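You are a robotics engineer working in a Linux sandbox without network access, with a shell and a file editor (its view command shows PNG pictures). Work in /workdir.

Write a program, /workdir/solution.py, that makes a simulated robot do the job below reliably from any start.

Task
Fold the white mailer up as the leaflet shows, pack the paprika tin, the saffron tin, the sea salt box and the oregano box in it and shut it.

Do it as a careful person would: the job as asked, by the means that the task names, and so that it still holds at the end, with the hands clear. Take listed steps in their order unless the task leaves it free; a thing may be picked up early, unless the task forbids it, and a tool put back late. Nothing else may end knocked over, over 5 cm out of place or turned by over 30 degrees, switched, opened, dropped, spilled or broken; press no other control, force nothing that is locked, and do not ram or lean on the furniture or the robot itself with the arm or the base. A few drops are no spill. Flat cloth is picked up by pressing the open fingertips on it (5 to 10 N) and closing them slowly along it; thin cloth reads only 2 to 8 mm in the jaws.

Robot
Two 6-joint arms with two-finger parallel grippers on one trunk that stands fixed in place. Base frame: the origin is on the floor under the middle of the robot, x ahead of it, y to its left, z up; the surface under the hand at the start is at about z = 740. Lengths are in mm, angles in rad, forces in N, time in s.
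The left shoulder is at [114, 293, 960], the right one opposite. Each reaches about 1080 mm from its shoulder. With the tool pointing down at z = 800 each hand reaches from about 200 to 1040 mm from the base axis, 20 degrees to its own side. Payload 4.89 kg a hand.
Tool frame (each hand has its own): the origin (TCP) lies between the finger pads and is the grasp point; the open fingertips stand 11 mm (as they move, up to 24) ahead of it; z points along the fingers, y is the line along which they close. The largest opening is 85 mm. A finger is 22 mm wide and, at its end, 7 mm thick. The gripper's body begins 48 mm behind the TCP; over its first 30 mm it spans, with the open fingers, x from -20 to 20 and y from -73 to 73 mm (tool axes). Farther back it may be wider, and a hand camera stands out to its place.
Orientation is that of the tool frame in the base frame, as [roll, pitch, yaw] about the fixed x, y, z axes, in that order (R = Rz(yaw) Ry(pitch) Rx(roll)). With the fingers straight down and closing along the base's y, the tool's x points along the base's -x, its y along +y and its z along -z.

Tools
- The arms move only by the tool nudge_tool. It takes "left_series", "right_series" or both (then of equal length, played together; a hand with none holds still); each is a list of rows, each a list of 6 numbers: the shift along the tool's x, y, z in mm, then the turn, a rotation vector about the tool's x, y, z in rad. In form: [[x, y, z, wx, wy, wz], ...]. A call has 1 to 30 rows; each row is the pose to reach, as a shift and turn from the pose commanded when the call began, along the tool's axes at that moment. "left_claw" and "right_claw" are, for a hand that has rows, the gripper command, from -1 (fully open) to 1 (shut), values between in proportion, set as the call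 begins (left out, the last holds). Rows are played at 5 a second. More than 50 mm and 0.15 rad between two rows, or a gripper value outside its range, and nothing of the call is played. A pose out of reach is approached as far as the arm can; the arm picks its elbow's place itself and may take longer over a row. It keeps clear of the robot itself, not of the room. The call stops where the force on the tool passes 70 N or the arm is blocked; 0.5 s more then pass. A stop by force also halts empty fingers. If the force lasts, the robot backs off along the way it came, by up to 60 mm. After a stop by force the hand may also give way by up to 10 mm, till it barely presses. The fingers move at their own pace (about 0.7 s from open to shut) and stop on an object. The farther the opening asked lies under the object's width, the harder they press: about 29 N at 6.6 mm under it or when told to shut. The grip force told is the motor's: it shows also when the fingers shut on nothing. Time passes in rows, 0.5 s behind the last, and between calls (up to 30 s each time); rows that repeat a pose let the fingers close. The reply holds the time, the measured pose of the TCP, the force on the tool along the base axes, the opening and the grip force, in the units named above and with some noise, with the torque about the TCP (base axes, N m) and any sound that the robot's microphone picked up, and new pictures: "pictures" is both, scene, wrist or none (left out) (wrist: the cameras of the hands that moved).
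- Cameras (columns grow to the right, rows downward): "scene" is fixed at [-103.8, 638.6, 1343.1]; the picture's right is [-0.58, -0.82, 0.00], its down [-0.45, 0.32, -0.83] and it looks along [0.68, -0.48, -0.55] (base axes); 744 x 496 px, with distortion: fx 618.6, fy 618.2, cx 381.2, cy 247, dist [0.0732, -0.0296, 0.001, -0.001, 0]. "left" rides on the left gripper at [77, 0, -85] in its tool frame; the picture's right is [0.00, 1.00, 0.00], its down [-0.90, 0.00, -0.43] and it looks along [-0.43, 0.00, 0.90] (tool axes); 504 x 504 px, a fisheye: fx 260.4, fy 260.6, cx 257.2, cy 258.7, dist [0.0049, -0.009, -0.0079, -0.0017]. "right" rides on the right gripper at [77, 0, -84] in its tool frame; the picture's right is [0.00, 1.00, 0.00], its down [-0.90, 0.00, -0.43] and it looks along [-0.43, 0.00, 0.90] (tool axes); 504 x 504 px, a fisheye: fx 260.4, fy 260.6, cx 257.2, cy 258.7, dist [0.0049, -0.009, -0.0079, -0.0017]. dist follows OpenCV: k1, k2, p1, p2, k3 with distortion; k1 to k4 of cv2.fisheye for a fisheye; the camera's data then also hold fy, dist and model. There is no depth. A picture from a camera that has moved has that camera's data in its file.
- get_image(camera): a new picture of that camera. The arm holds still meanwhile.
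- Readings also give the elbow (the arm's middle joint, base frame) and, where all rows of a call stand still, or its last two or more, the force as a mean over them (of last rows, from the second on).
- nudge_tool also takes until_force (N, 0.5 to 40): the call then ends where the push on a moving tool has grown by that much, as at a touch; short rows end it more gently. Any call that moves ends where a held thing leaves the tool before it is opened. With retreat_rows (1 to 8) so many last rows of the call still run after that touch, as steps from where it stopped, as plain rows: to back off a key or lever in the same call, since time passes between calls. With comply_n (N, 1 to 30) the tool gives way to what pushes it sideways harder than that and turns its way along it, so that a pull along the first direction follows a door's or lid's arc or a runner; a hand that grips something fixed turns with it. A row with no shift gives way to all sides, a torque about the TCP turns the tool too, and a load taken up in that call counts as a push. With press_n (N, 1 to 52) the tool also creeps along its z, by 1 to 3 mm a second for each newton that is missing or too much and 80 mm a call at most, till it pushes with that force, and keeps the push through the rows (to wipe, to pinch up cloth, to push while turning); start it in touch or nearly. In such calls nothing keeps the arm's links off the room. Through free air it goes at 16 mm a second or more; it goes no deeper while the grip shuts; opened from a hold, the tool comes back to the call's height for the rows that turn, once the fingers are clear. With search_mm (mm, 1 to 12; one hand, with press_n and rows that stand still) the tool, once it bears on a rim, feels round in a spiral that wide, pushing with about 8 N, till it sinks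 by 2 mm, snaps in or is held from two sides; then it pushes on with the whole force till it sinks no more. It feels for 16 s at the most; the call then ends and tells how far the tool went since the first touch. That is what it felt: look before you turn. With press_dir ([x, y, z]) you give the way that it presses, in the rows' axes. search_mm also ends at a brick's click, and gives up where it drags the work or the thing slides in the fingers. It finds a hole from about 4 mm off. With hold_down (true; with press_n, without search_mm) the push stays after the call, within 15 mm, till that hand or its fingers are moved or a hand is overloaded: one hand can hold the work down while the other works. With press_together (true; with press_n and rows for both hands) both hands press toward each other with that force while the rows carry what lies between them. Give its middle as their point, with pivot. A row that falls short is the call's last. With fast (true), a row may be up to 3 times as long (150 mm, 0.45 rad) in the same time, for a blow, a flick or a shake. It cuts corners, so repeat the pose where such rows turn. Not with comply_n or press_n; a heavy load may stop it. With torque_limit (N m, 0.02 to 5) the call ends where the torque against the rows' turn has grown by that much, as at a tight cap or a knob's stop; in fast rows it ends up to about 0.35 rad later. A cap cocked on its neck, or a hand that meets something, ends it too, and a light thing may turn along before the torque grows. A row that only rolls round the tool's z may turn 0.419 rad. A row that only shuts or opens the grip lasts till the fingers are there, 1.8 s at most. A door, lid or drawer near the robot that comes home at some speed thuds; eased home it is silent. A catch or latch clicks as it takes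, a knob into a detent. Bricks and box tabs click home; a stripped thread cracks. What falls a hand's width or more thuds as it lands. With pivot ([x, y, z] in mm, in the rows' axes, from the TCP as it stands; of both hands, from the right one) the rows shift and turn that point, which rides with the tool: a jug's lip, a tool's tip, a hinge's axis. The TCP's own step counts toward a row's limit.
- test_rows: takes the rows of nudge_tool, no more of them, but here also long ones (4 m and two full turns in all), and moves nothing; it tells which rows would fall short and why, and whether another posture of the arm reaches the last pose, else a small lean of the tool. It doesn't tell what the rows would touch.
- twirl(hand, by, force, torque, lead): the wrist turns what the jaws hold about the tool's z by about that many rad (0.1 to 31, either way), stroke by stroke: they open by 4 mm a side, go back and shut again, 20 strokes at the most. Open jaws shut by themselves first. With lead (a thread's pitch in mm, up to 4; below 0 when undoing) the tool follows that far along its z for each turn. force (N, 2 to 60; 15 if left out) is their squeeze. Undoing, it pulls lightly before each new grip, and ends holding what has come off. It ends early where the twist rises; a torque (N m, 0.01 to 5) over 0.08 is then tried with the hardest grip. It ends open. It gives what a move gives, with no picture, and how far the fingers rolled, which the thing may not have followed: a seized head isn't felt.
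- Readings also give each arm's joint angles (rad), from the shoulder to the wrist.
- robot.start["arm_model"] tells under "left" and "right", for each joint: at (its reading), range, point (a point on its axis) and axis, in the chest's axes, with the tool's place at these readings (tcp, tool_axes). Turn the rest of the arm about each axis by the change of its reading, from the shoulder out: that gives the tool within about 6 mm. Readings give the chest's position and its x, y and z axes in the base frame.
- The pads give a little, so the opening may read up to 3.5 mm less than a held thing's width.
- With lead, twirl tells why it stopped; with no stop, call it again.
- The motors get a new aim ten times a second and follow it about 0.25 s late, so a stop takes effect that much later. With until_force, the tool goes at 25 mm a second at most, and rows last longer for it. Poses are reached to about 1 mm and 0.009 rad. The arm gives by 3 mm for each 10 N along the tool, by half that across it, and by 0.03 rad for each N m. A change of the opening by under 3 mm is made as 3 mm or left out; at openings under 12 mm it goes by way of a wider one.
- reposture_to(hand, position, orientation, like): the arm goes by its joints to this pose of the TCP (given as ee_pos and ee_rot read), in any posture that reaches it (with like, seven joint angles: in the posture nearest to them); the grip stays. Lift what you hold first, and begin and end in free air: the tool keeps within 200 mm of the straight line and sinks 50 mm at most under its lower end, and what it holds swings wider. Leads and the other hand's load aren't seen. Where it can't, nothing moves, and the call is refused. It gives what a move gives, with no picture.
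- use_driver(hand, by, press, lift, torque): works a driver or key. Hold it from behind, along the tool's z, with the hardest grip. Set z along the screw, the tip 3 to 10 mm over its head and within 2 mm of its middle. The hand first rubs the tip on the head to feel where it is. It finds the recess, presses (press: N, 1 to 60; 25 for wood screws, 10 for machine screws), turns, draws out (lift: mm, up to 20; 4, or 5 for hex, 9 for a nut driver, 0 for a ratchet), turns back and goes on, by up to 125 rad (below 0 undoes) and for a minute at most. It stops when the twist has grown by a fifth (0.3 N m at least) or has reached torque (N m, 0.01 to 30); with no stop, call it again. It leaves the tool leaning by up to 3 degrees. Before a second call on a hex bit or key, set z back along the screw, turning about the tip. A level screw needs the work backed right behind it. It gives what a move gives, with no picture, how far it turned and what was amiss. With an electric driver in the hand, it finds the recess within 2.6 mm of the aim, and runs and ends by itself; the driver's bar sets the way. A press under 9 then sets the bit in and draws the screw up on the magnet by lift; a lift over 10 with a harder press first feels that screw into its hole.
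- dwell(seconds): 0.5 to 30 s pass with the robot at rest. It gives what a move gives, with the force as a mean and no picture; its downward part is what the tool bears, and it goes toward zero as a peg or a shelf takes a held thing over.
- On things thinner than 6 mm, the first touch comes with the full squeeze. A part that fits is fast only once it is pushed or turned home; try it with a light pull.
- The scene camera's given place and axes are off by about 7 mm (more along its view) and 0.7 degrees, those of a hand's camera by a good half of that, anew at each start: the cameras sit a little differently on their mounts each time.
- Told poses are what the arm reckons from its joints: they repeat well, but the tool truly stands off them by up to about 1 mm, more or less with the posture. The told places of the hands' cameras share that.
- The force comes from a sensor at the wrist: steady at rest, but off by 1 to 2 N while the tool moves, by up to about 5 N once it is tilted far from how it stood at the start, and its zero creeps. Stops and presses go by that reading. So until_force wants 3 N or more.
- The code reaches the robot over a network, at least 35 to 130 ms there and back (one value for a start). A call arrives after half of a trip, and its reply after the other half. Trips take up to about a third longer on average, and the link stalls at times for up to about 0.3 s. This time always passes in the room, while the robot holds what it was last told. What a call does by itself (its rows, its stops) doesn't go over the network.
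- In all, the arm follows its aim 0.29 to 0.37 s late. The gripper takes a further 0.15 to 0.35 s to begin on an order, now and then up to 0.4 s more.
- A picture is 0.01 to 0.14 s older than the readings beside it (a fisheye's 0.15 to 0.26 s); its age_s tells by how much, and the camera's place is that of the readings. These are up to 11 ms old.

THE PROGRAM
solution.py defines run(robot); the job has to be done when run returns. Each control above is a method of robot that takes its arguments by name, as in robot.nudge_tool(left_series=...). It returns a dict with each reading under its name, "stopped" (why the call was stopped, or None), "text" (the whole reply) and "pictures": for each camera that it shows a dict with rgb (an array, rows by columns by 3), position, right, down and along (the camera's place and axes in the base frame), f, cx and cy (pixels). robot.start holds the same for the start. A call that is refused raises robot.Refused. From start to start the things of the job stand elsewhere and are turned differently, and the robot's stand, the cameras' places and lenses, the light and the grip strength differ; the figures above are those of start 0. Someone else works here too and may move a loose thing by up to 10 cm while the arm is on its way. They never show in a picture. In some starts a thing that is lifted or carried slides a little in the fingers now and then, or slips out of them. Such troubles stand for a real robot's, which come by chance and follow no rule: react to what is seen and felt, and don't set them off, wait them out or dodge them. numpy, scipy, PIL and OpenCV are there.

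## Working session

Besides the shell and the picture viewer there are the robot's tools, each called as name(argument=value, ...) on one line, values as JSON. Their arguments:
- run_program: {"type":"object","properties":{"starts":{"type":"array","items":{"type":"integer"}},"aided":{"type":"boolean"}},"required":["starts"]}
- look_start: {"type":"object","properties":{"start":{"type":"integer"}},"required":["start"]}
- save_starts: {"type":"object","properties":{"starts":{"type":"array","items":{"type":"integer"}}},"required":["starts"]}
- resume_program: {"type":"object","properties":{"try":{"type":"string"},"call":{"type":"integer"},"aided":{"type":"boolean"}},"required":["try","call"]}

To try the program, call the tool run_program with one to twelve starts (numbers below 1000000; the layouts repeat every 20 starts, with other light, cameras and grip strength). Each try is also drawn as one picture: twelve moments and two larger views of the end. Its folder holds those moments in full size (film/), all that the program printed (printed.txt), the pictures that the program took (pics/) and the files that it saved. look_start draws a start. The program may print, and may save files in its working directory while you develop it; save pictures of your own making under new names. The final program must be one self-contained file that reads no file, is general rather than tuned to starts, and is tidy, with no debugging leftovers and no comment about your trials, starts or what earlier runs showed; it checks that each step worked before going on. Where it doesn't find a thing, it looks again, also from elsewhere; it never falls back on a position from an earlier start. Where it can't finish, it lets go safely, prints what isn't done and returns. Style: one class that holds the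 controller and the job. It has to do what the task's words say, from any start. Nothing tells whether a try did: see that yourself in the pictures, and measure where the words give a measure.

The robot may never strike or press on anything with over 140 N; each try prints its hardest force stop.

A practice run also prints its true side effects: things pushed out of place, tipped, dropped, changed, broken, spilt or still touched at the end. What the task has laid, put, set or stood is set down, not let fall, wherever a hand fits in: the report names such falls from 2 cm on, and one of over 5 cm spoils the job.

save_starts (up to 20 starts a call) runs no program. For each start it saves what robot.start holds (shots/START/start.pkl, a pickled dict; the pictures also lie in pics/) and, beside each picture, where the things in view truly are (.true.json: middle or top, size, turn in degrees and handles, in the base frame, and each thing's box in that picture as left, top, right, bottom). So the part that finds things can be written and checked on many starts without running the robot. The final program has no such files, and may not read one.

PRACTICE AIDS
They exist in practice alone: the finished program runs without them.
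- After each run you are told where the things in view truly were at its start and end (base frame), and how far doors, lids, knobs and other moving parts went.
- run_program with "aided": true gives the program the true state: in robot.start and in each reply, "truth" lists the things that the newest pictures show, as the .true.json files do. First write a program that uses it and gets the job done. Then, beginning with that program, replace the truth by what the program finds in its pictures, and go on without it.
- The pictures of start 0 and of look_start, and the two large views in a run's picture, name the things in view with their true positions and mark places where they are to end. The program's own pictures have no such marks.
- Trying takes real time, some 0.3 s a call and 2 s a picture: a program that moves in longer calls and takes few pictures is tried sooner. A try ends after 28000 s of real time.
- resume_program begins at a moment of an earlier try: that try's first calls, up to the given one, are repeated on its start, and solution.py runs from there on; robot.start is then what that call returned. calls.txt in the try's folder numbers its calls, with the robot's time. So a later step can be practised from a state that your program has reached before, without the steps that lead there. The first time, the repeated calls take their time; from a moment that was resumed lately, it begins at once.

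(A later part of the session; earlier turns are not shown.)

```bash
cd /workdir; cat src/e_things.py src/z_dev.py; cat mk2.sh mkfinal.sh v/ed.py blob.py
```

```text
    def find(self, name):
        """Looks over the whole table for a thing that is not where it was last seen."""
        for place in ((260, 540, 0), (400, 440, 0), (260, 680, -10), (110, 480, 0)):
            found = self.spot(self.overview(*place))
            self.things.update({k: v for k, v in found.items() if k not in self.packed})
            if name in found:
                return
        raise Trouble(f'the {name} was not found')

    def inspect(self, hand, name, tip, tool, level=0.0):
        """Where a thing lies below this pose in the table frame, or None. Further views get round glare."""
        for offset in ((0, 0, 0), (30, 25, -50), (30, -25, -50)):
            self.move(hand, (tip + tool @ offset, tool), 75, frame=TABLE, rest=3, roughly=True)
            seen = self.spot([self.snap(hand)], tip, level).get(name)
            if seen is not None:
                return seen
        return None

    def hand_for(self, name):
        return RIGHT if self.things[name][0] > self.box[0] else LEFT

    def level_of(self, name):
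        """The height of a thing's underside: that of its layer if it lies within the mailer's walls, else 0."""
        u, v, _ = from_table(self.box, (*self.things[name][:2], 0))
        inside = self.angles['outer', LEFT] > 80 and abs(u) < 85 and abs(v) < 52
        return CARD + LAYER * THINGS[name][4] if inside else 0.0

    def hand_fits(self, tip, tool, width):
        """Whether a hand at this pose in the table frame is clear of the leaflet and of the mailer's raised panels."""
        middles, radii = hand_balls(tip, tool, width)
        rims = to_table(self.box, place_rims(self.angles, RIM_PANEL, RIM_POINT))
        gaps = np.linalg.norm(rims[rims[:, 2] > 10, None] - middles, axis=-1) - radii
        return (gaps > 0).all() and (self.to_leaflet[cell(middles)] + 0.4 * middles[:, 2] > radii).all()

    def free_grip(self, name, anyhow):
        """Tool axes, the side between the fingers and an opening that leave all else alone, or None.

        Only a plain grip across the thing suits packing.
        Anyhow allows one along it, and a lean for places close to the shoulder.
        """
        place = self.things[name]
        length, width = THINGS[name][:2]
        if self.level_of(name):
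            return down(wrap(place[2], 180)), width, width + 9
        others = [(other, THINGS[k][1::-1]) for k, other in self.things.items() if k != name and k not in self.packed]
        grips = [(wrap(place[2] + a), length if a % 180 else width, lean)
                 for a in range(0, 360, 90 if anyhow else 180) for lean in (range(-24, 25, 8) if anyhow else [0])]
        grips.sort(key=lambda grip: abs(grip[0]) + 100 * (grip[1] == length) + 20 * abs(grip[2]))
        for spin, side, lean in grips:
            tool = down(spin) @ turn((0, 1, 0), lean)
            wrist = place[:2] - WRIST * tool[:2, 2]
            if abs(spin) > 115 or np.linalg.norm(wrist - self.shoulder[self.hand_for(name)]) < NEAREST:
                continue
            for opening in (side + 18, side + 9):
                jaws = (*place[:2], spin), (opening + 32, 27 + abs(lean) / 2)
                if (all(self.hand_fits(vec(*place[:2], z), tool, opening) for z in (GRIP_HEIGHT, 62, 120))
                        and not any(overlap(*jaws, *other) for other in others)):
                    return tool, side, opening
        return None

    def pick(self, hand, name, anyhow=False):
        """Looks at a thing from just above it, takes it and lifts it clear of the others. Tells whether it holds it."""
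        for _ in range(4):
            place, level, grip = self.things[name], self.level_of(name), self.free_grip(name, anyhow)
            if grip is None or not level and hand != self.hand_for(name):
                return False
            tool, side, opening = grip
            here, attitude = self.pose(hand, TABLE)
            if np.linalg.norm(here[:2] - place[:2]) > 40:
                way = [(vec(*here[:2], max(here[2], 190)), attitude), (vec(*place[:2], 190), tool)]
                self.move(hand, way, frame=TABLE, rest=0)
            above = 115 if level else 62
            seen = self.inspect(hand, name, vec(*place[:2], above), tool, level)
            if seen is None:
                self.move(hand, (vec(*place[:2], 230), tool), frame=TABLE)
                self.find(name)
                return False
            self.things[name] = seen
            if np.linalg.norm(seen[:2] - place[:2]) < 10 and abs(wrap(seen[2] - place[2], 180)) < 12:
                break
        else:
            return False
        tool, tip = turn(UP, wrap(seen[2] - place[2], 180)) @ tool, vec(*seen[:2], level + GRIP_HEIGHT)
        self.move(hand, (vec(*seen[:2], min(above - 17, 70)), tool), opening, frame=TABLE, rest=3)
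        if not self.move(hand, (tip, tool), frame=TABLE, step=5, until_force=10):
            self.grip(hand, side - 8, rest=5)
            self.laden = hand
            if abs(self.opening(hand) - side + 1.5) < 4 and self.carry(hand, [(tip + UP * 25, tool)], TABLE, 8):
                return True
        self.let_go(hand, opening)
        return False

    def carry(self, hand, way, frame=None, step=22):
        """Tells whether the thing is still in the fingers at the end of the way."""
        before = self.opening(hand)
        return not self.move(hand, way, frame=frame, step=step, carrying=True) and self.opening(hand) > before - 3

    def set_down(self, hand, side, level=0.0):
        """Lowers the thing till it rests, slowly from just above this level on, and lets go of it."""
        tip, tool = self.pose(hand)
        for z, step, force in ((level + GRIP_HEIGHT + 12, 5, 8), (GRIP_HEIGHT - 6, 2.5, 4)):
            if z < tip[2] and self.move(hand, (vec(*tip[:2], z), tool), step=step, until_force=force, carrying=True):
                break
        self.let_go(hand, side + 6)

    def let_go(self, hand, opening):
        self.grip(hand, opening)
        self.laden = None
        tip, tool = self.pose(hand)
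        self.move(hand, (vec(*tip[:2], max(tip[2], 75)), tool), step=15)

    def park(self, name, keep_out):
        """Sets a thing down at the nearest free place outside the mapped area."""
        hand = self.hand_for(name)
        self.stand_by(-hand)
        if not self.pick(hand, name, anyhow=True):
            return
        tool, side = self.pose(hand, TABLE)[1], self.width[hand] + 8
        free = (distance_to(keep_out) > 48) & (self.on_table > 60) & (self.to_leaflet > 90)
        free &= (hand * MAP[..., 0] > 100) & (abs(MAP[..., 0]) < 540) & (MAP[..., 1] > 280) & (MAP[..., 1] < 800)
        free &= np.linalg.norm(MAP - self.shoulder[hand], axis=-1) > NEAREST + 20 + WRIST * np.linalg.norm(tool[:2, 2])
        for other, place in self.things.items():
            if other != name and other not in self.packed:
                free &= np.linalg.norm(MAP - place[:2], axis=-1) > 105
        here = self.things[name][:2]
        goal = MAP[free][np.linalg.norm(MAP[free] - here, axis=-1).argmin()] if free.any() else here
        spin = np.degrees(np.arctan2(-tool[1, 1], -tool[0, 1]))
        square = turn(UP, (0 if side == THINGS[name][1] else hand * 90) - spin) @ tool
        way = [(vec(*goal, GRIP_HEIGHT + z), attitude) for z, attitude in ((25, tool), (25, square), (10, square))]
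        if self.carry(hand, way, TABLE):
            self.things[name] = vec(*goal, 0)
            self.set_down(hand, side)
        else:
            self.let_go(hand, side + 6)
            self.find(name)

    # ------------------------------------------------------------------ making room

    def clearance(self, box):
        """How far the flat blank at this pose is from the leaflet."""
        return self.to_leaflet[cell(to_table(box, RIM_POINT))].min()

    def work_place(self):
        """Square before the robot, clear of the leaflet, with table under the fingers at the front wall's edge."""
        def merit(v):
            box = vec(0, v, 0)
            return min(self.clearance(box), self.on_table[cell(to_table(box, (0, -105, 0)))], 26) - abs(v - 520) / 100
        return vec(0, max(np.arange(340, 700, MAP_STEP), key=merit), 0)

    def plan_slide(self, goal):
        """Poses that lead the blank to the goal, drawn back from the leaflet where it would swing into it."""
        start, end = to_table(self.box, BALANCE), to_table(goal, BALANCE)
        count = int(max(np.linalg.norm(end - start) / 15, abs(self.box[2]) / 5)) + 2
        path = []
        for k in np.linspace(0, 1, count + 1)[1:]:
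            spin = self.box[2] * (1 - k)
            box = np.r_[(start + (end - start) * k - turn(UP, spin) @ BALANCE)[:2], spin]
            while self.clearance(box) < min(18, self.clearance(goal)):
                box[1] -= 2
            path.append(box)
        return [self.box] + path

    @staticmethod
    def in_nook(corner, spin, gap):
        """The pose of jaws, open by 80, with one finger in an inside corner and the other over the board."""
        inward = -np.sign(corner)
        along = abs(turn(UP, spin)[:, 0]).round() * inward
        return corner + along * (40 - gap) - (inward - along) * (11 + gap), turn(np.cross(along, UP), 3.5) @ down(spin)

    def cage(self, path):
        """For each hand, the poses that put a finger in an inside corner of the blank and keep it there on the path."""
        middle, stages = path[len(path) // 2], [(path[0], 3.0)] + [(box, 0.8) for box in path]

        def ways(corners):
            poses = {}
            for s, corner in zip(HANDS, sorted(corners, key=lambda corner: to_table(middle, corner)[0])):
                poses[s] = []
                for box, gap in stages:
                    tip, tool = self.in_nook(corner, 90 * round((s * 20 - middle[2]) / 90), gap)
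                    poses[s].append((to_table(box, tip), turn(UP, box[2]) @ tool))
            return poses

        def merit(corners):
            way, places = ways(corners), np.array([to_table(box, corners) for box in path])
            apart = min(right[0][0] - left[0][0] for left, right in zip(way[LEFT], way[RIGHT]))
            fits = all(self.hand_fits(*pose, 80) for pose in way[LEFT] + way[RIGHT])
            return fits * 100 + min(35, self.on_table[cell(places)].min()) + apart / 20
        return ways(max(NOOKS, key=merit))

    def slide(self, path):
        """Cages the blank between two fingers that skim the table, and leads it along the path."""
        ways, skimming, level = self.cage(path), 2.9, {}
        for z in (120, 30, 10):
            self.play({s: (ways[s][0][0] + UP * z, ways[s][0][1]) for s in HANDS}, 80, TABLE, rest=2)
        for s in HANDS:
            level[s] = self.pose(s)[0][2] - 0.5 if self.lower(s, 11, force=3, step=0.7) else skimming + 0.7
            self.shift(s, UP * (level[s] - self.pose(s)[0][2]))
        if max(level.values()) < skimming + 1:              # else a finger stands on the blank
            ways = {s: [(tip + UP * level[s], tool) for tip, tool in ways[s]] for s in HANDS}
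            self.play(ways, frame=TABLE, step=5, until_force=10)
            self.box = path[-1]
        self.play({s: (self.pose(s)[0] + UP * 50, self.pose(s)[1]) for s in HANDS}, step=10)

    @staticmethod
    def around_tray(box):
        """The part of the table where the open mailer would be in a hand's way."""
        return patch(np.r_[to_table(box, (0, 70, 0))[:2], box[2]], 215, 150)

    def work_area(self, path):
        """The part of the table that the blank sweeps on this path, and that the hands need for folding at its end."""
        swept = np.any([self.blank_mask(box) for box in path], 0)
        fingers = np.zeros_like(swept)
        for box in path[1:]:
            fingers[cell(to_table(box, NOOKS))] = True
        final = distance_to(self.blank_mask(path[-1]) > 0) < 40
        sliding = (distance_to(swept) < 16) | (distance_to(fingers) < 46)
        return sliding | final | patch(path[-1], 385, 55) | self.around_tray(path[-1])

    def review(self):
        """Looks from above at the flat blank and the things around it."""
        views = self.overview(250, self.box[1] + 70, 0)
        self.things.update(self.spot(views))
        if not self.measure(views):
            box = self.find_flat_blank(views)
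            self.box = self.box if box is None else box
            self.look(HANDS)

    def pin_blank(self):
        self.hold(LEFT, (-5, 14, 6), down(0, -20, 20), 40)

    def make_room(self):
        """Moves the things out of the way, slides the blank to the work place and holds it down there."""
        goal = self.work_place()
        for attempt in range(12):
            for name in THINGS:
                if name not in self.things:
                    self.find(name)
            placed = (abs(self.box - goal) < vec(20, 6, 3) * (1 if attempt < 6 else 2)).all()
            path = [self.box] if placed else self.plan_slide(goal)
            area = self.work_area(path)
            in_the_way = [name for name, place in self.things.items()
                          if (patch(place, THINGS[name][1] / 2, THINGS[name][0] / 2) & area).any()]
            if in_the_way:
                for name in sorted(in_the_way, key=lambda name: -abs(self.things[name][0])):
                    self.park(name, area)
            elif not placed:
                strokes = int(abs(self.box[2]) / 76) + 1
                self.slide(path[:(len(path) - 1) // strokes + 1])
            else:
                self.stand_by(RIGHT)
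                self.pin_blank()
                if abs(self.box - path[0]).max() < 8:       # else it has been moved meanwhile
                    return
                self.release(LEFT)
            self.review()
        raise Trouble('the blank could not be brought to a clear place')


import pickle, time, traceback
SH={'left inner wall':('inner',-1),'left wall top':('top',-1),'left outer wall':('outer',-1),'right inner wall':('inner',1),'right wall top':('top',1),'right outer wall':('outer',1),'front wall':'front','back wall':'back','lid':'lid','tuck flap':'flap','left front ear':('front ear',-1),'right front ear':('front ear',1),'left back ear':('back ear',-1),'right back ear':('back ear',1),'left lid wing':('wing',-1),'right lid wing':('wing',1)}
def short(n): return {'front':'F','back':'B','lid':'lid','flap':'T','floor':'fl'}[n] if isinstance(n,str) else 'LR'[n[1]>0]+{'inner':'i','top':'t','outer':'o','front ear':'Fe','back ear':'Be','wing':'w'}[n[0]]
class Spy:
    def __init__(s,robot): s.r=robot; s.start=robot.start; s.Refused=robot.Refused; s.T={}; s.n=0; s.fresh={}; s.note(robot.start)
    def note(s,rep):
        t=rep.get('truth')
        if t:
            for x in (t['things'] if isinstance(t,dict) else t): s.T[x['name']]=x; s.fresh[x['name']]=x
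        return rep
    def __getattr__(s,k):
        def f(**kw):
            s.n+=1
            if k=='nudge_tool': s.fresh={}
            return s.note(getattr(s.r,k)(**kw))
        return f
    def angles(s): return {SH[n[13:]]:x['now'] for n,x in s.fresh.items() if n[13:] in SH}
    def box(s):
        b=s.fresh.get('white mailer')
        if not b: return None
        A=[(0,0)];Q=[b['centre'][:2]]; ang=s.angles(); pl=fold(ang)
        for n,k in SH.items():
            if k not in ang: continue
            par,p,_,_=PANELS[k]; p=vec(*p,1.35)
            if k[0][-3:]=='ear': p[1]=78.4*(1 if k[0][0]=='b' else -1)
            if k[0]=='wing': p[1]=152
            q=par
            while q in ang: q=PANELS[q][0]
            if q!='floor': continue
            A.append((pl[par][0]@p+pl[par][1])[:2]); Q.append(s.fresh['white mailer '+n]['pivot'][:2])
        A=np.array(A,float);Q=np.array(Q,float); Q=np.c_[-Q[:,1],Q[:,0]]; a=A-A.mean(0); c=Q-Q.mean(0); y0=b['yaw']+90
        H=a.T@c+1e4*np.array([[cos(y0),sin(y0)],[0,0]]); y=np.degrees(np.arctan2(H[0,1]-H[1,0],H[0,0]+H[1,1]))
        return np.r_[Q.mean(0)-turn(UP,y)[:2,:2]@A.mean(0),y]
def pack_view(v): return {k:(x.astype(np.uint8) if k=='rgb' else x) for k,x in v.items() if k!='light'}
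def unpack_view(v):
    v=dict(v); v['rgb']=v['rgb'].astype(np.float32); v['light']=cv2.GaussianBlur(v['rgb']@PALE,(0,0),.6); return v
import os,builtins
def log(*a):
    with open('log.txt','a') as f: builtins.print(*a,file=f)
def print(*a):
    log(*a); builtins.print(*a)
class DevJob(MailerJob):
    trace=(); peek=()
    def __init__(s,robot):
        super().__init__(Spy(robot)); s.k=0; s.t0=time.time(); s.last=''
    STATE=('mount','white','box','angles','loose','things','packed','on_table','to_leaflet','width','tcp','tool','holding')
    def state(s): return pickle.loads(pickle.dumps({k:getattr(s,k) for k in s.STATE}))
    def mark(s,tag):
        log(f'== {tag} call {s.robot.n} t={s.reply["time_s"]:.0f} real={time.time()-s.t0:.0f}'); tag=='shut' and builtins.print('DONE'); pickle.dump(dict(s.state(),n=s.robot.n),open(f'state_{tag}.pkl','wb'))
    def restore(s,blob):
        import zlib,base64
        d=pickle.loads(zlib.decompress(base64.b64decode(blob))); s.robot.n=d.pop('n'); s.__dict__.update(d); return s
    def who(s): return '/'.join(f.name for f in traceback.extract_stack()[:-2] if f.name in MailerJob.__dict__ and f.name not in('look','move','measure','work','attempt','play'))[-28:]
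    def measure(s,views,scans=None,cases=()):
        st=s.state(); ok=super().measure(views,scans,cases); A=s.robot.angles(); b=s.robot.box(); s.k+=1
        pickle.dump(dict(st,on_table=None,to_leaflet=None,views=[pack_view(v) for v in views],scans=scans,cases=cases,A=A,tb=b,who=s.who()),open(f'm{s.robot.n:03d}.pkl','wb'))
        o=f'{s.robot.n} {s.who()} q={s.agreement(views):.2f} box={s.box[0]:.0f},{s.box[1]:.0f},{s.box[2]:.0f}'
        if b is not None and max(abs(s.box-b)*[1,1,2])>1.2: o+=' ERR'+str(np.round(s.box-b,1))
        new={}
        for n in PANELS:
            if n in s.loose or n in A and abs(A[n]-s.angles[n])>3:
                new[n]=round(s.angles[n]); bad=n in A and abs(A[n]-s.angles[n])>3
                if bad or abs(new[n]-getattr(s,'old',{}).get(n,0))>2: o+=f' {short(n)}={new[n]}'+(f'({A[n]:.0f})' if bad else '')
        s.old=new
        loud=not ok or s.agreement(views)<.65 or b is not None and max(abs(s.box-b)*[1,1,2])>2.6 or any(abs(A[n]-s.angles[n])>(5 if n in (scans or {}) or n=='lid' else 14) for n in A)
        (print if loud else log)(o); return ok
    def pick(s,hand,name,*a,**k):
        r=super().pick(hand,name,*a,**k); (log if r else print)(s.robot.n,s.who(),'pick',name,r,np.round(s.things[name]),round(s.opening(hand),1)); return r
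    def map_table(s,views):
        pickle.dump(dict(views=[pack_view(v) for v in views],T=s.robot.T,box=s.box,mount=s.mount,white=s.white),open('survey.pkl','wb')); super().map_table(views)
    def spot(s,views,around=None,level=0.0):
        r=super().spot(views,around,level)
        pickle.dump(dict(views=[pack_view(v) for v in views],around=around,level=level,T=s.robot.fresh,box=s.box,mount=s.mount,white=s.white,angles=s.angles),open(f's{s.robot.n:03d}.pkl','wb')); return r
    def slide(s,path):
        super().slide(path); log(s.robot.n,'slide',np.round(path[0]),np.round(path[-1]),'moved' if s.box is path[-1] else 'ABORTED')
    def seat_side(s,h):
        r=super().seat_side(h); (log if r else print)(s.robot.n,'seat level',r); return r
    def in_place(s,name):
        r=super().in_place(name); t=s.robot.fresh.get(name); (log if r else print)(s.robot.n,'packed',name,r,np.round(from_table(s.box,(*s.things[name][:2],0))[:2]),round(s.things[name][2]-s.box[2]),t and (np.round(from_table(s.box,s.from_base(t['centre'],True))),round(t['yaw']))); return r
    def play(s,ways,*a,**k):
        r=super().play(ways,*a,**k); stop=s.reply['stopped']
        if stop and 'as much as was asked' not in stop: (log if 'roll_side' in s.who() and 'held thing' in stop else print)(s.robot.n,s.who(),'STOP',stop[:100])
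        for l in s.reply['text'].split('\n'):
            if l.startswith('heard') or 'short' in l or 'click' in l: (log if 'click' in l else print)(s.robot.n,s.who(),l[:150])
        if any(w in s.who() for w in s.trace):
            if s.peek: s.robot.get_image(camera=NAME[list(ways)[0]])
            print('  ',s.robot.n,s.who()[-14:],*[f"{NAME[h][0]} {','.join(f'{x:.1f}' for x in s.tip(h))} F {','.join(f'{x:.1f}' for x in s.force(h))} w{s.opening(h):.0f}" for h in ways],*[f'{short(n)}={v:.0f}' for n,v in s.robot.angles().items() if short(n) in s.peek])
        for h in ways:
            e=np.linalg.norm(s.measured(h)[0]-s.tcp[h]); f=s.force(h)
            if (e>7 and 'release' not in s.who()) or np.linalg.norm(f)>(48 if 'press_n' in k else 26): print(s.robot.n,s.who(),'OFF',NAME[h],round(e,1),np.round(s.tip(h)),np.round(f))
        return r
    def retire(s):
        print('  at',s.robot.n,[l[:200] for l in s.reply['text'].split('\n') if 'reach' in l],traceback.format_exc()[-400:] if 'ValueError' in traceback.format_exc() else '')
        for c in ('scene','left','right'): s.robot.get_image(camera=c)
        log({short(k):round(v) for k,v in s.robot.angles().items()}); super().retire()
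    def stages(s,first=None,last=None):
        S=s.plan(); N='survey room front back earsR earsL stripR lockR stripL lockL p1 p2 p3 p4 wings flap shut'.split()
        try:
            for n,f in list(zip(N,S))[N.index(first or N[0]):N.index(last or N[-1])+1]:
                if not s.attempt(*f): print('FAILED',n); return
                s.mark(n)
        except Exception as e:
            print('CRASHED',s.robot.n,traceback.format_exc()[-700:])
#!/bin/bash
cd /workdir; cat src/[a-y]_*.py src/z_dev.py > lib.py; cat lib.py - > solution.py
#!/bin/bash
cd /workdir; (cat src/[a-y]_*.py; printf '\n\ndef run(robot):\n    MailerJob(robot).work()\n') > solution.py
def sub(p,a,b,n=1):
    s=open(p).read(); assert a in s,(p,a); open(p,'w').write(s.replace(a,b) if n==0 else s.replace(a,b,n))
def between(p,a,b,new):
    s=open(p).read(); i=s.index(a); k=s.index(b,i) if b else len(s); open(p,'w').write(s[:i]+new+s[k:])
A='src/a_head.py'; B='src/b_move.py'; C='src/c_see.py'; D='src/d_survey.py'; E='src/e_things.py'; F='src/f_fold.py'; G='src/g_shut.py'; H='src/h_work.py'; Z='src/z_dev.py'
"""blob.py run file  -> prints BLOB=... for a resume at that state (measure dumps are re-measured)"""
import sys,zlib,base64
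from tl import *
run,f=sys.argv[1:3]; run=glob.glob(f'runs/{run}*')[0]; d=pickle.load(open(f'{run}/{f}.pkl','rb'))
if 'views' in d:
    j=MailerJob.__new__(MailerJob); j.__dict__.update(d); j.measure([unpack_view(v) for v in d['views']],d['scans'],d.get('cases',()))
    d={k:getattr(j,k) for k in DevJob.STATE}; d['n']=int(f[1:])
if d['on_table'] is None:
    r=pickle.load(open(glob.glob(f'runs/{sys.argv[3]}*/state_room.pkl')[0] if len(sys.argv)>3 else f'{run}/state_room.pkl','rb')); d.update(on_table=r['on_table'],to_leaflet=r['to_leaflet'])
for k in ('on_table','to_leaflet'): d[k]=d[k].round().astype(np.float32)
import builtins; print=builtins.print
print("BLOB=%r"%base64.b64encode(zlib.compress(pickle.dumps(d))).decode()); print('call',d['n'],file=sys.stderr)
```

```bash
cd /workdir; head -60 runs/085_start37/printed.txt; ls runs/082_start22 runs/082_start22/pics | head -20; tail -60 runs/082_start22/calls.txt | cut -c1-200; cat runs/082_start22/printed.txt
```

```text
{'fl': 0, 'F': 89, 'B': 89, 'lid': -31, 'T': 0, 'Lo': 52, 'Lt': 57, 'Li': 50, 'LBe': 83, 'LFe': 81, 'Lw': 0, 'Ro': 90, 'Rt': 94, 'Ri': 85, 'RBe': 89, 'RFe': 89, 'Rw': 0}
270  q=0.70 box=-2,477,-1 ERR[-1.6  1.5  0.2] lid=-31 Lo=53 Lt=45(30) Li=61(79) LBe=86 LFe=88
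   279 side/roll_side l -184.1,0.9,19.1 F 0.1,-2.0,-3.0 w28 Lt=30 Lo=51 Li=79
   281 side/roll_side l -142.8,0.9,64.5 F 0.5,-2.2,-2.5 w28 Lt=30 Li=79 Lo=51
   283 side/roll_side l -102.2,0.9,66.7 F -0.4,-1.9,-2.3 w44 Lt=30 Li=79 Lo=61
   285 side/roll_side l -75.2,0.9,62.1 F 0.3,-1.8,-3.1 w44 Lt=29 Li=78 Lo=86
   287 side/roll_side l -77.8,0.4,58.8 F 0.1,-1.3,-2.2 w36 Lt=29 Li=78 Lo=87
   289 side/roll_side l -80.6,0.8,55.7 F -0.1,-1.4,-1.5 w28 Lt=29 Li=78 Lo=87
   291 side/roll_side l -76.6,0.6,33.2 F -0.1,1.1,0.4 w28 Lt=37 Li=104 Lo=88
   293 side/roll_side l -73.3,1.2,5.9 F -0.3,0.6,-1.0 w35 Li=111 Lo=88 Lt=39
   295 side/roll_side l -75.7,0.9,5.5 F -2.7,0.7,-1.1 w27 Li=122 Lo=90 Lt=36
   297 side/roll_side l -79.3,1.1,4.6 F 0.3,-1.5,-2.1 w20 Li=129 Lo=90 Lt=37
   299 side/roll_side l -82.7,2.1,5.0 F 0.4,-0.5,-4.5 w14 Li=124 Lo=90 Lt=50
   301 side/roll_side l -85.0,1.6,4.4 F 2.7,1.4,-3.6 w9 Lo=90 Li=122 Lt=58
   303 ide/grip/shift l -85.3,2.3,6.9 F 2.8,0.4,-2.2 w14 Lo=90 Li=122 Lt=55
   305 ide/grip/shift l -84.8,1.6,5.8 F 1.1,0.0,-0.5 w34 Lo=89 Li=117 Lt=48
   307 side/roll_side l -84.9,1.3,72.1 F 0.7,0.1,-1.4 w34 Li=79 Lt=30 Lo=52
Trouble with the left side wall: the tab did not click home.
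  at 317 [] 
   327 old_floor/hold r 36.1,-5.9,70.2 F 0.4,-0.2,0.1 w0 Li=79
   329 old_floor/hold r 36.0,-5.7,14.5 F 0.5,-0.1,0.1 w0 Li=79
   333 old_floor/hold l -63.3,-30.5,198.7 F 0.7,-1.4,-1.6 w0 Li=79 Lo=50
   337 e/flatten_side l -54.3,-1.3,90.1 F 0.3,-0.2,-1.3 w0 Li=79 Lt=30
   340 e/flatten_side l -183.2,-0.7,4.3 F 0.6,-0.2,-0.3 w0 Li=-7 Lt=8 Lo=-0
   342 ten_side/shift l -198.8,-1.1,113.3 F 1.1,0.3,-1.5 w0 Li=16 Lt=18
   344 e/flatten_side l -62.9,-30.9,197.9 F 0.9,-1.3,-1.4 w0 Lo=13
   348 side/lift_side l -197.4,-1.0,23.1 F 0.2,-1.7,-1.1 w44 Li=24 Lt=20 Lo=7
   350 side/lift_side l -171.8,-1.4,23.5 F 0.6,-1.4,-2.5 w44 Li=33 Lo=16 Lt=24
   352 side/lift_side l -57.2,-0.5,114.4 F 1.1,-1.3,-1.3 w44 Li=33
   354 side/lift_side l -200.8,-1.4,167.0 F 0.1,-0.7,-2.1 w44 Li=31 Lo=21
   356 side/lift_side l -63.5,-30.6,198.3 F 0.3,-1.0,-1.2 w0 Lo=21
   360 side/lift_side l -198.0,-0.9,23.2 F 0.5,-1.1,-2.2 w44 Li=31 Lt=24 Lo=21
   362 side/lift_side l -171.6,-1.3,22.8 F -0.1,-1.5,-2.6 w44 Li=31 Lt=24 Lo=21
   364 side/lift_side l -57.6,-1.1,114.6 F 0.3,-1.6,-2.5 w44 Li=33
   366 side/lift_side l -201.1,-0.9,166.7 F 0.1,-1.8,-2.8 w44 Li=31 Lo=21
   368 side/lift_side l -63.4,-31.1,198.7 F 0.1,-1.0,-1.9 w0 Lo=21
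   372 side/lift_side l -197.7,-1.0,22.8 F -0.3,-1.0,-2.6 w44 Li=31 Lt=24 Lo=21
   374 side/lift_side l -171.6,-0.7,23.6 F -0.3,-1.3,-2.4 w44 Li=31 Lt=24 Lo=21
   376 side/lift_side l -56.8,-1.0,114.5 F -0.4,-1.3,-2.6 w44 Li=33
   378 side/lift_side l -200.6,-1.2,166.4 F 0.6,-1.5,-2.5 w44 Li=31 Lo=21
   380 side/lift_side l -63.5,-30.6,198.2 F 0.4,-0.8,-1.9 w0 Lo=21
   384 side/lift_side l -196.7,-1.4,23.4 F 0.1,-1.1,-2.0 w44 Li=31 Lt=24 Lo=21
   386 side/lift_side l -171.8,-0.9,23.7 F -0.2,-1.1,-2.9 w44 Li=31 Lt=24 Lo=21
   388 side/lift_side l -57.5,-0.8,114.5 F 0.6,-0.6,-3.0 w44 Li=33
   390 side/lift_side l -200.9,-1.0,167.0 F 0.5,-1.6,-2.8 w44 Li=31 Lo=21
   392 side/lift_side l -63.3,-30.9,198.4 F 0.7,-0.5,-1.4 w0 Lo=21
   396 side/lift_side l -197.5,-1.6,23.3 F 0.4,-1.1,-2.0 w44 Li=31 Lt=24 Lo=21
   398 side/lift_side l -171.2,-0.9,23.0 F 0.6,-1.2,-2.8 w44 Li=31 Lt=24 Lo=21
   400 side/lift_side l -56.6,-0.8,114.6 F 0.7,-0.9,-2.4 w44 Li=33
   402 side/lift_side l -200.9,-1.2,166.7 F 0.0,-1.4,-2.6 w44 Li=31 Lo=21
   404 side/lift_side l -63.2,-30.9,198.6 F 0.4,-0.4,-1.9 w0 Lo=21
Trouble with the left side wall: the side strip would not lift.
  at 406 [] 
417  q=0.76 box=-2,479,-0 Lt=34(24) Li=22(30)
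   419 old_floor/hold r 34.1,-4.0,70.0 F 0.4,-0.1,-0.5 w0
   421 old_floor/hold r 34.4,-3.8,13.8 F 0.7,-0.5,-0.1 w0 Lo=21
   425 old_floor/hold l -63.0,-29.7,198.4 F 0.7,-0.5,-1.4 w0 Lo=21
   429 side/lift_side l -197.7,0.8,23.7 F 0.2,-1.2,-2.1 w44 Li=30 Lt=24 Lo=21
   431 side/lift_side l -171.6,0.8,23.4 F 0.5,-1.2,-2.4 w44 Li=30 Lt=24 Lo=21
   433 side/lift_side l -57.3,-0.4,114.3 F 0.1,-1.4,-2.1 w44 Li=33 Lt=25
runs/082_start22:
calls.txt
film
film.png
pics
printed.txt
solution.py

runs/082_start22/pics:
000_left.json
000_left.png
000_right.json
000_right.png
000_scene.json
000_scene.png
002_left.json
002_left.png
003_right.json
003_right.png
006_left.json
415 914.8 s nudge_tool
416 917.7 s nudge_tool
417 917.8 s get_image
418 917.9 s get_image
419 923.5 s nudge_tool
420 925.5 s nudge_tool
421 927.5 s nudge_tool
422 929.5 s nudge_tool
423 931.2 s nudge_tool
424 931.3 s get_image
425 931.4 s get_image
426 937.6 s nudge_tool
427 942.0 s nudge_tool
428 943.5 s nudge_tool
429 946.6 s nudge_tool
430 946.7 s get_image
431 946.8 s get_image
432 953.3 s nudge_tool
433 955.8 s nudge_tool
434 957.3 s nudge_tool
435 961.9 s nudge_tool
436 965.2 s nudge_tool
437 968.1 s nudge_tool
438 971.0 s nudge_tool
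439 973.1 s nudge_tool
440 976.1 s nudge_tool
441 976.1 s get_image
442 976.3 s get_image
443 981.3 s nudge_tool
444 983.2 s nudge_tool
445 985.3 s nudge_tool
446 987.2 s nudge_tool
447 989.0 s nudge_tool
448 989.1 s get_image
449 989.2 s get_image
450 993.6 s nudge_tool
451 994.8 s nudge_tool
452 996.9 s nudge_tool
453 999.4 s nudge_tool
454 1000.9 s nudge_tool
455 1001.0 s get_image
456 1001.1 s get_image
457 1005.3 s nudge_tool
458 1009.6 s nudge_tool
459 1011.7 s nudge_tool
460 1013.6 s nudge_tool
461 1016.7 s nudge_tool
462 1016.8 s get_image
463 1016.9 s get_image
464 1023.8 s nudge_tool
465 1026.3 s nudge_tool
466 1027.8 s nudge_tool
467 1032.4 s nudge_tool
468 1035.7 s nudge_tool
469 1038.6 s nudge_tool
470 1041.5 s nudge_tool
471 1043.7 s nudge_tool
472 1046.6 s nudge_tool
473 1046.7 s get_image
474 1046.8 s get_image
Trouble with shutting the lid: the flap did not go in.
Trouble with shutting the lid: the flap did not go in.
The mailer is folded, packed and shut.
```

```bash
cd /workdir; ls runs/082_start22/pics | grep png | tail -32 | tr '\n' ' '; sed -n 380,415p runs/082_start22/calls.txt | tr '\n' ';'; python3 - <<'EOF'
from PIL import Image, ImageDraw
import glob,os
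fs=sorted(glob.glob('runs/082_start22/pics/*.png'))[-24:]
W=Image.new('RGB',(6*336,4*336))
for i,f in enumerate(fs):
    im=Image.open(f).convert('RGB').resize((336,336)); ImageDraw.Draw(im).text((4,4),os.path.basename(f),fill=(255,255,0)); W.paste(im,(i%6*336,i//6*336))
W.save('v/a.png')
EOF
```

```text
379_right.png 385_left.png 394_right.png 398_left.png 404_right.png 412_left.png 415_left.png 416_right.png 432_left.png 434_right.png 440_left.png 441_right.png 450_left.png 451_right.png 458_left.png 459_right.png 470_left.png 471_right.png 478_left.png 479_right.png 484_left.png 485_right.png 495_left.png 496_right.png 503_left.png 504_right.png 510_left.png 511_right.png 517_left.png 518_right.png 529_left.png 530_right.png 380 833.7 s nudge_tool;381 833.8 s get_image;382 833.9 s get_image;383 838.6 s nudge_tool;384 839.7 s nudge_tool;385 842.2 s nudge_tool;386 844.7 s nudge_tool;387 846.2 s nudge_tool;388 846.3 s get_image;389 846.4 s get_image;390 850.5 s nudge_tool;391 852.6 s nudge_tool;392 855.1 s nudge_tool;393 861.1 s nudge_tool;394 864.4 s nudge_tool;395 866.5 s nudge_tool;396 868.4 s nudge_tool;397 871.0 s nudge_tool;398 871.0 s get_image;399 871.1 s get_image;400 875.8 s nudge_tool;401 880.1 s nudge_tool;402 882.2 s nudge_tool;403 884.1 s nudge_tool;404 887.2 s nudge_tool;405 887.4 s get_image;406 887.5 s get_image;407 894.2 s nudge_tool;408 896.8 s nudge_tool;409 898.2 s nudge_tool;410 902.8 s nudge_tool;411 906.1 s nudge_tool;412 909.0 s nudge_tool;413 910.2 s nudge_tool;414 912.7 s nudge_tool;415 914.8 s nudge_tool;
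```

View /workdir/v/a.png

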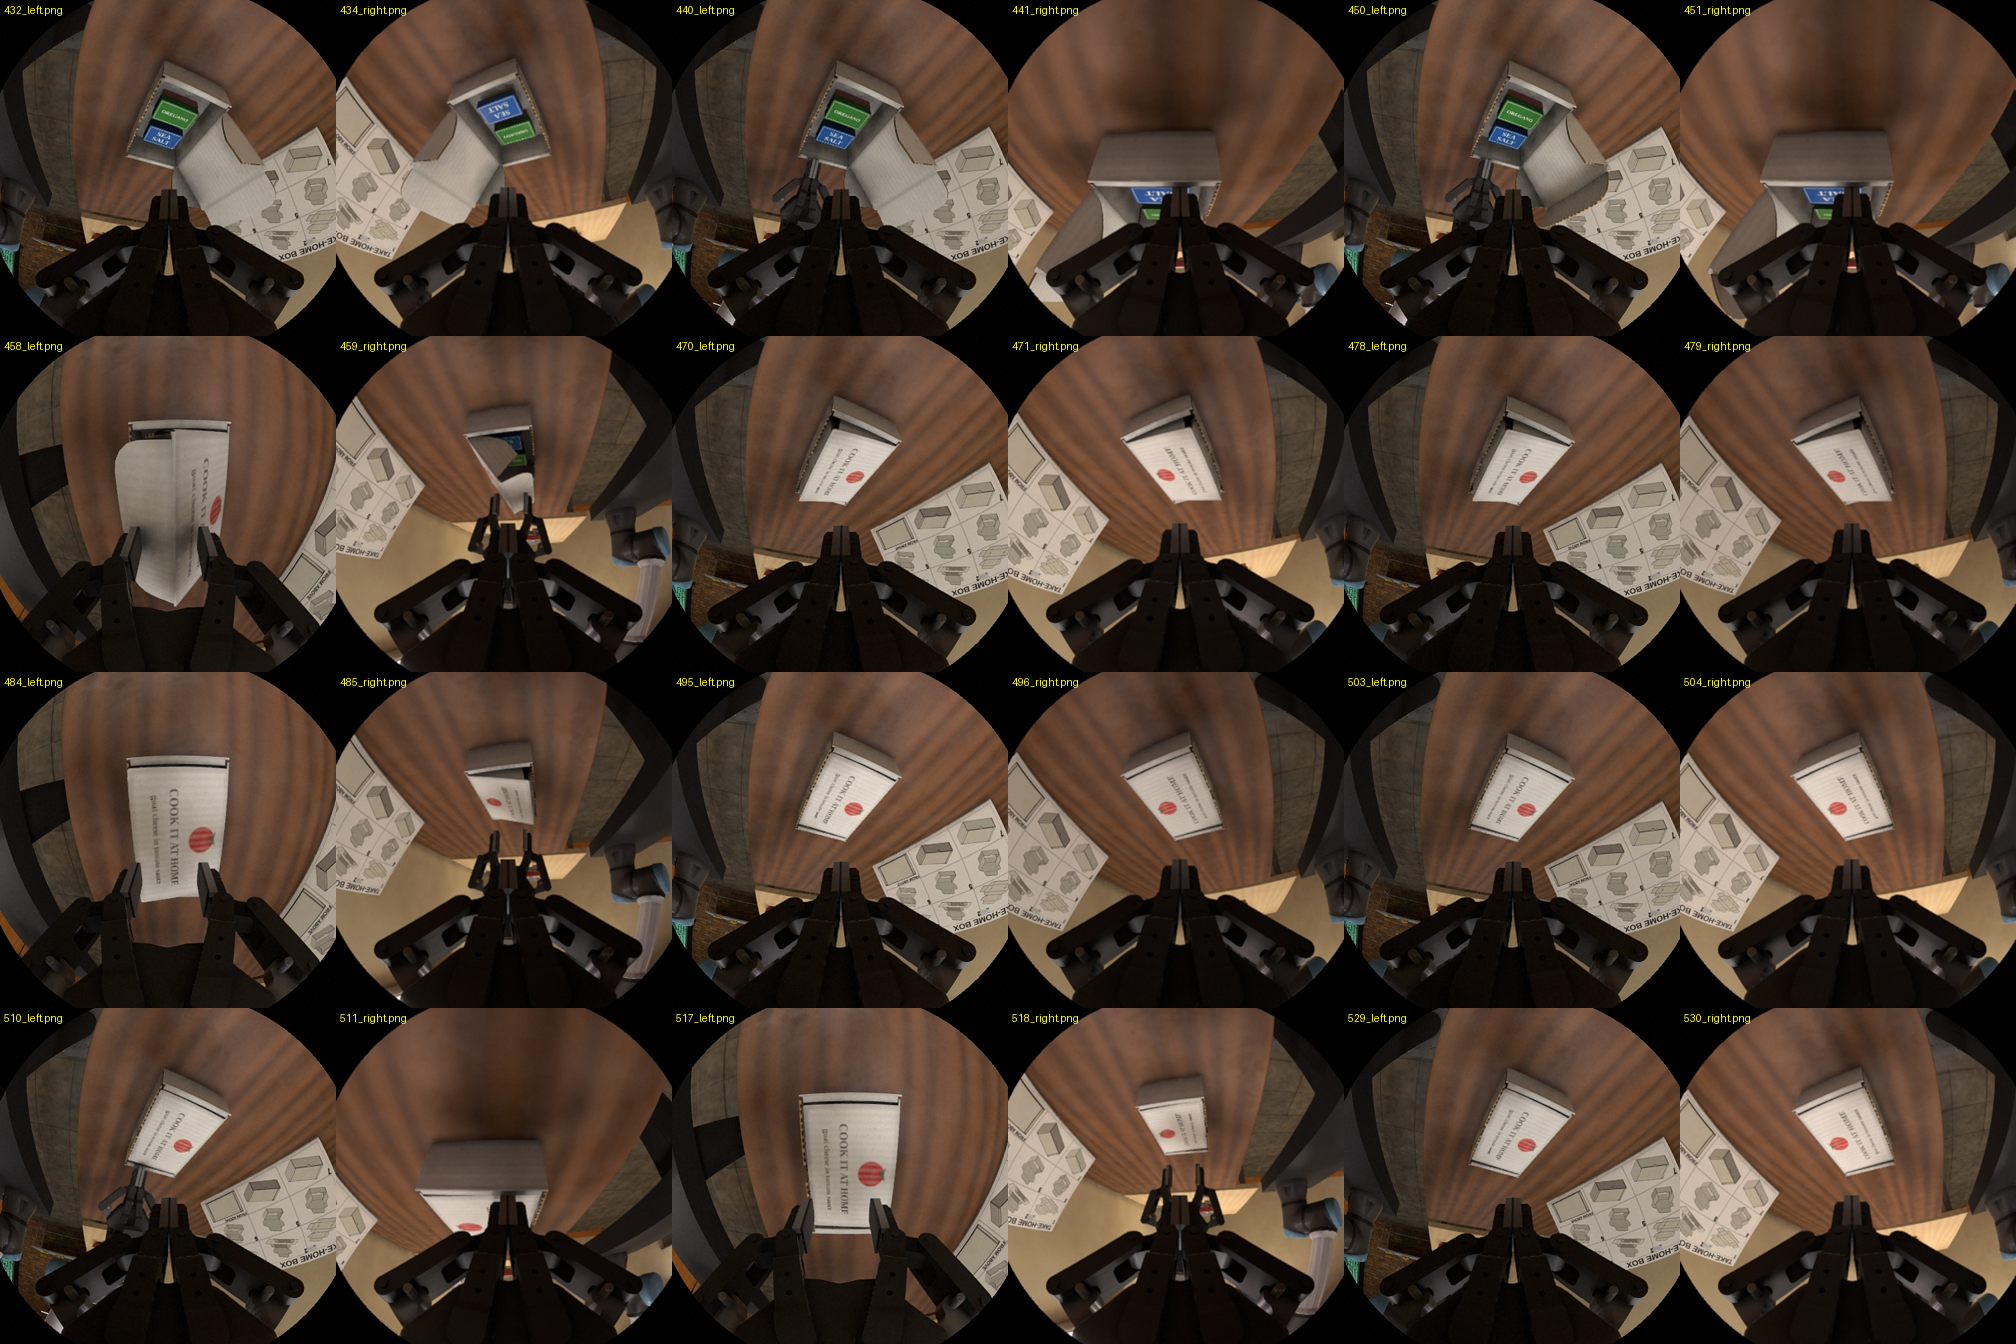

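```bash
cd /workdir; python3 - <<'EOF'
from PIL import Image, ImageDraw
import glob,os
N=['450_left','458_left','459_right','470_left','471_right','484_left','485_right','495_left']
W=Image.new('RGB',(4*500,2*500))
for i,n in enumerate(N):
    im=Image.open(f'runs/082_start22/pics/{n}.png').convert('RGB').crop((140,60,390,310)).resize((500,500),Image.LANCZOS); ImageDraw.Draw(im).text((4,4),n,fill=(255,255,0)); W.paste(im,(i%4*500,i//4*500))
W.save('v/a.png')
EOF
ls runs/082_start22/film; cat tl.py
```

```text
00_0s.png
01_37s.png
02_77s.png
03_116s.png
04_169s.png
05_247s.png
06_352s.png
07_489s.png
08_674s.png
09_792s.png
10_928s.png
11_1047s.png
from lib import *
import glob,warnings
warnings.simplefilter('ignore')
def job(d):
    j=MailerJob.__new__(MailerJob); j.box=d['box'].copy(); j.mount=dict(d['mount']); j.white=d['white']; j.angles=dict(d.get('angles',FLAT)); j.things={}; return j
def load(p):
    d=pickle.load(open(p,'rb')); return job(d),[unpack_view(v) for v in d['views']],d
def top(a): return np.ascontiguousarray(np.swapaxes(a,0,1)[::-1])
```

View /workdir/v/a.png

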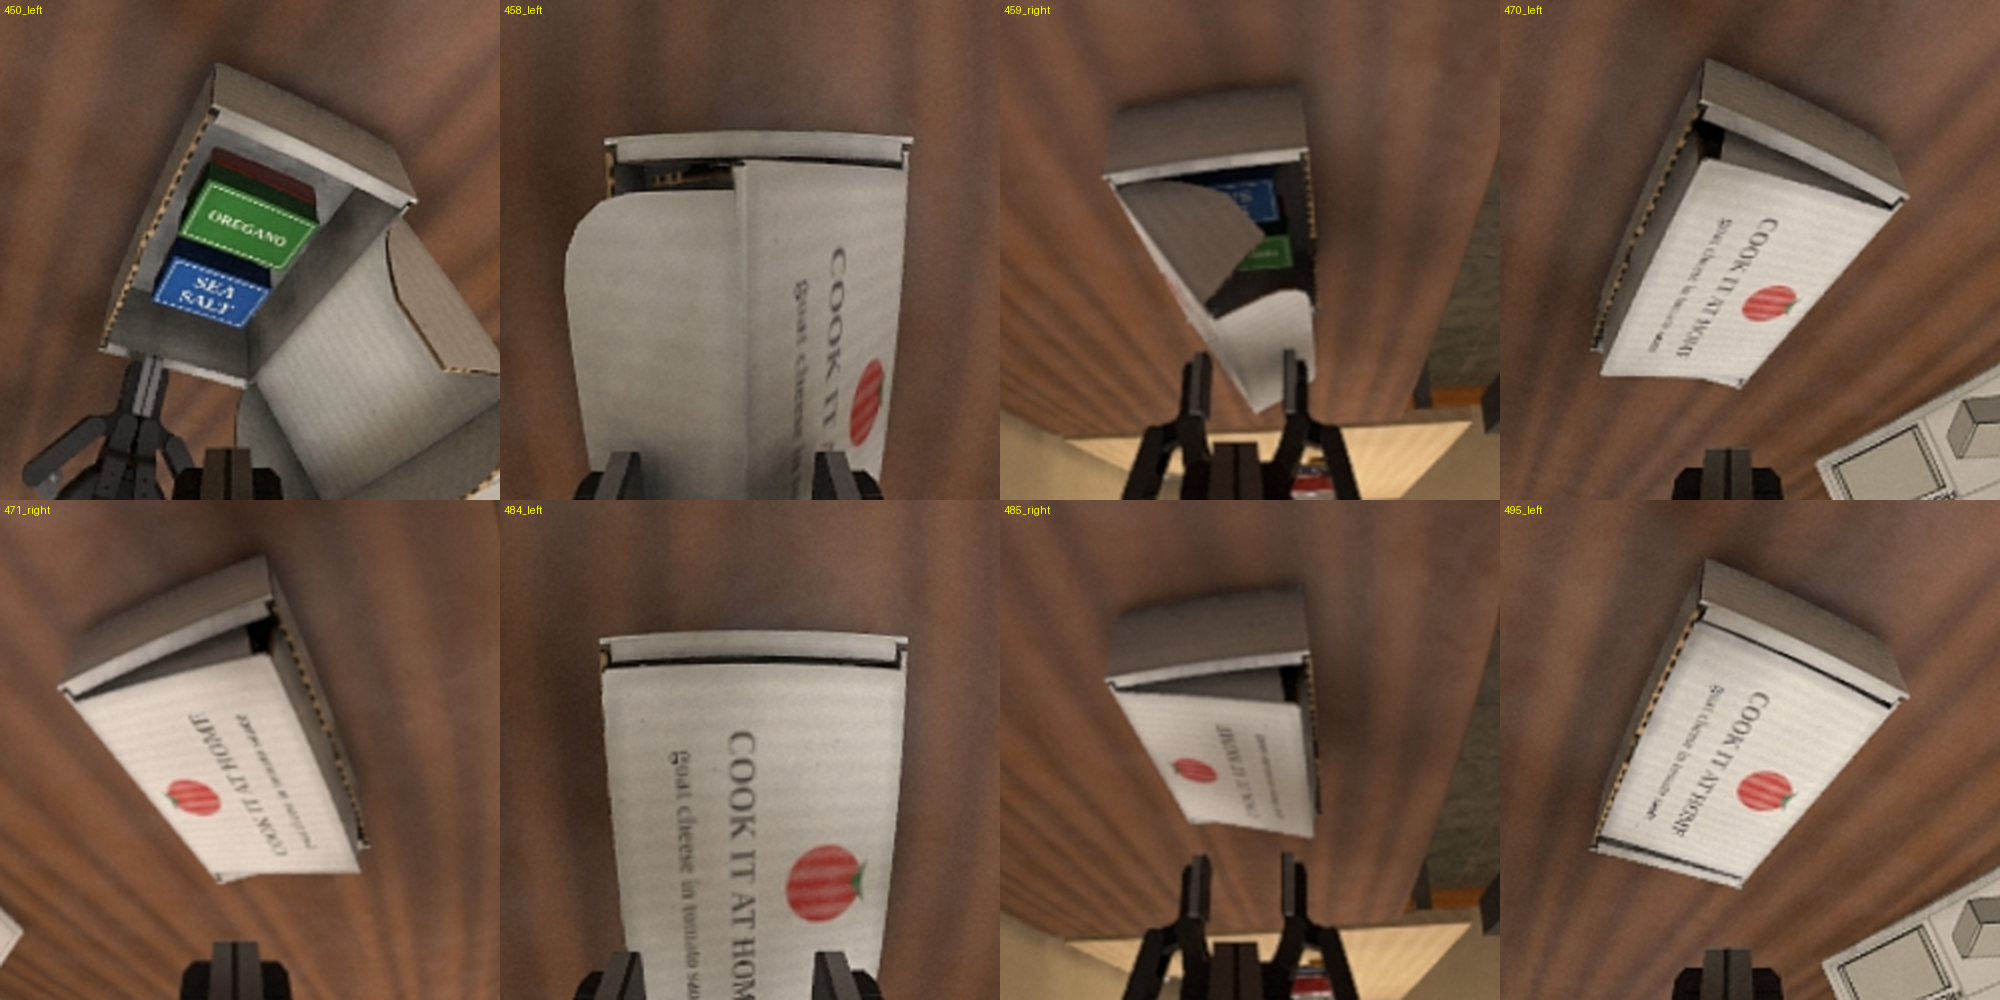

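View /workdir/runs/082_start22/film/10_928s.png

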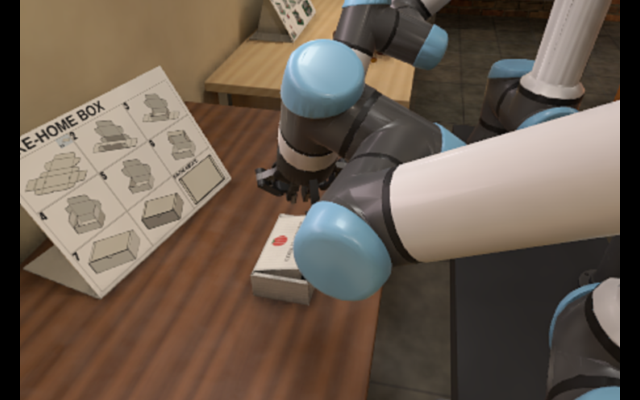

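```bash
cd /workdir; grep -H -E "tuck|flap did not|shut" runs/0[5-8]*/log.txt 2>/dev/null | grep -E "STOP|click|Trouble|OFF" | cut -c1-200 | tail -30; ls -d runs/*start22 runs/*start2 runs/*start02 2>/dev/null; for f in runs/082_start2[0134]/calls.txt; do tail -14 $f | awk '{if(p)printf "%.1f ",$2-p; p=$2}'; echo; done
```

```text
runs/063_start13/log.txt:370 shut/tuck STOP stopped in row 13 (left hand): the held thing left the tool; the commanded pose is now the measured 
runs/080_start37/log.txt:437 shut/tuck OFF left 52.6 [-29. 100. 201.] [-0.  0. -2.]
runs/080_start37/log.txt:439 shut/tuck OFF left 78.1 [-65.   3. 179.] [ 0.  0. -2.]
runs/080_start37/log.txt:445 shut/tuck OFF left 80.0 [-66. -25. 152.] [ 0. -1. -2.]
runs/080_start37/log.txt:Trouble with shutting the lid: the lid did not come over.
runs/080_start37/log.txt:Trouble with shutting the lid: the mailer was lost from sight.
runs/080_start37/log.txt:Trouble with shutting the lid: the mailer was lost from sight.
runs/080_start37/log.txt:Trouble with shutting the lid: the mailer was lost from sight.
runs/081_start5/log.txt:Trouble with shutting the lid: the flap did not go in.
runs/081_start5/log.txt:Trouble with shutting the lid: the flap did not go in.
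runs/081_start5/log.txt:Trouble with shutting the lid: the flap did not go in.
runs/081_start5/log.txt:Trouble with shutting the lid: the lid did not come over.
runs/063_start2
runs/066_start2
runs/082_start22
0.1 4.4 2.5 1.6 4.5 2.4 2.3 2.9 2.9 2.2 2.9 0.0 0.1 
0.1 0.1 7.4 2.6 1.6 4.6 3.4 2.9 3.0 2.2 3.0 0.1 0.1 
0.1 0.0 4.5 2.5 1.5 4.4 3.3 2.9 2.6 2.1 2.9 0.0 0.1 
0.1 0.0 4.5 2.5 1.5 4.6 3.3 2.9 2.9 2.0 3.1 0.1 0.1 
```

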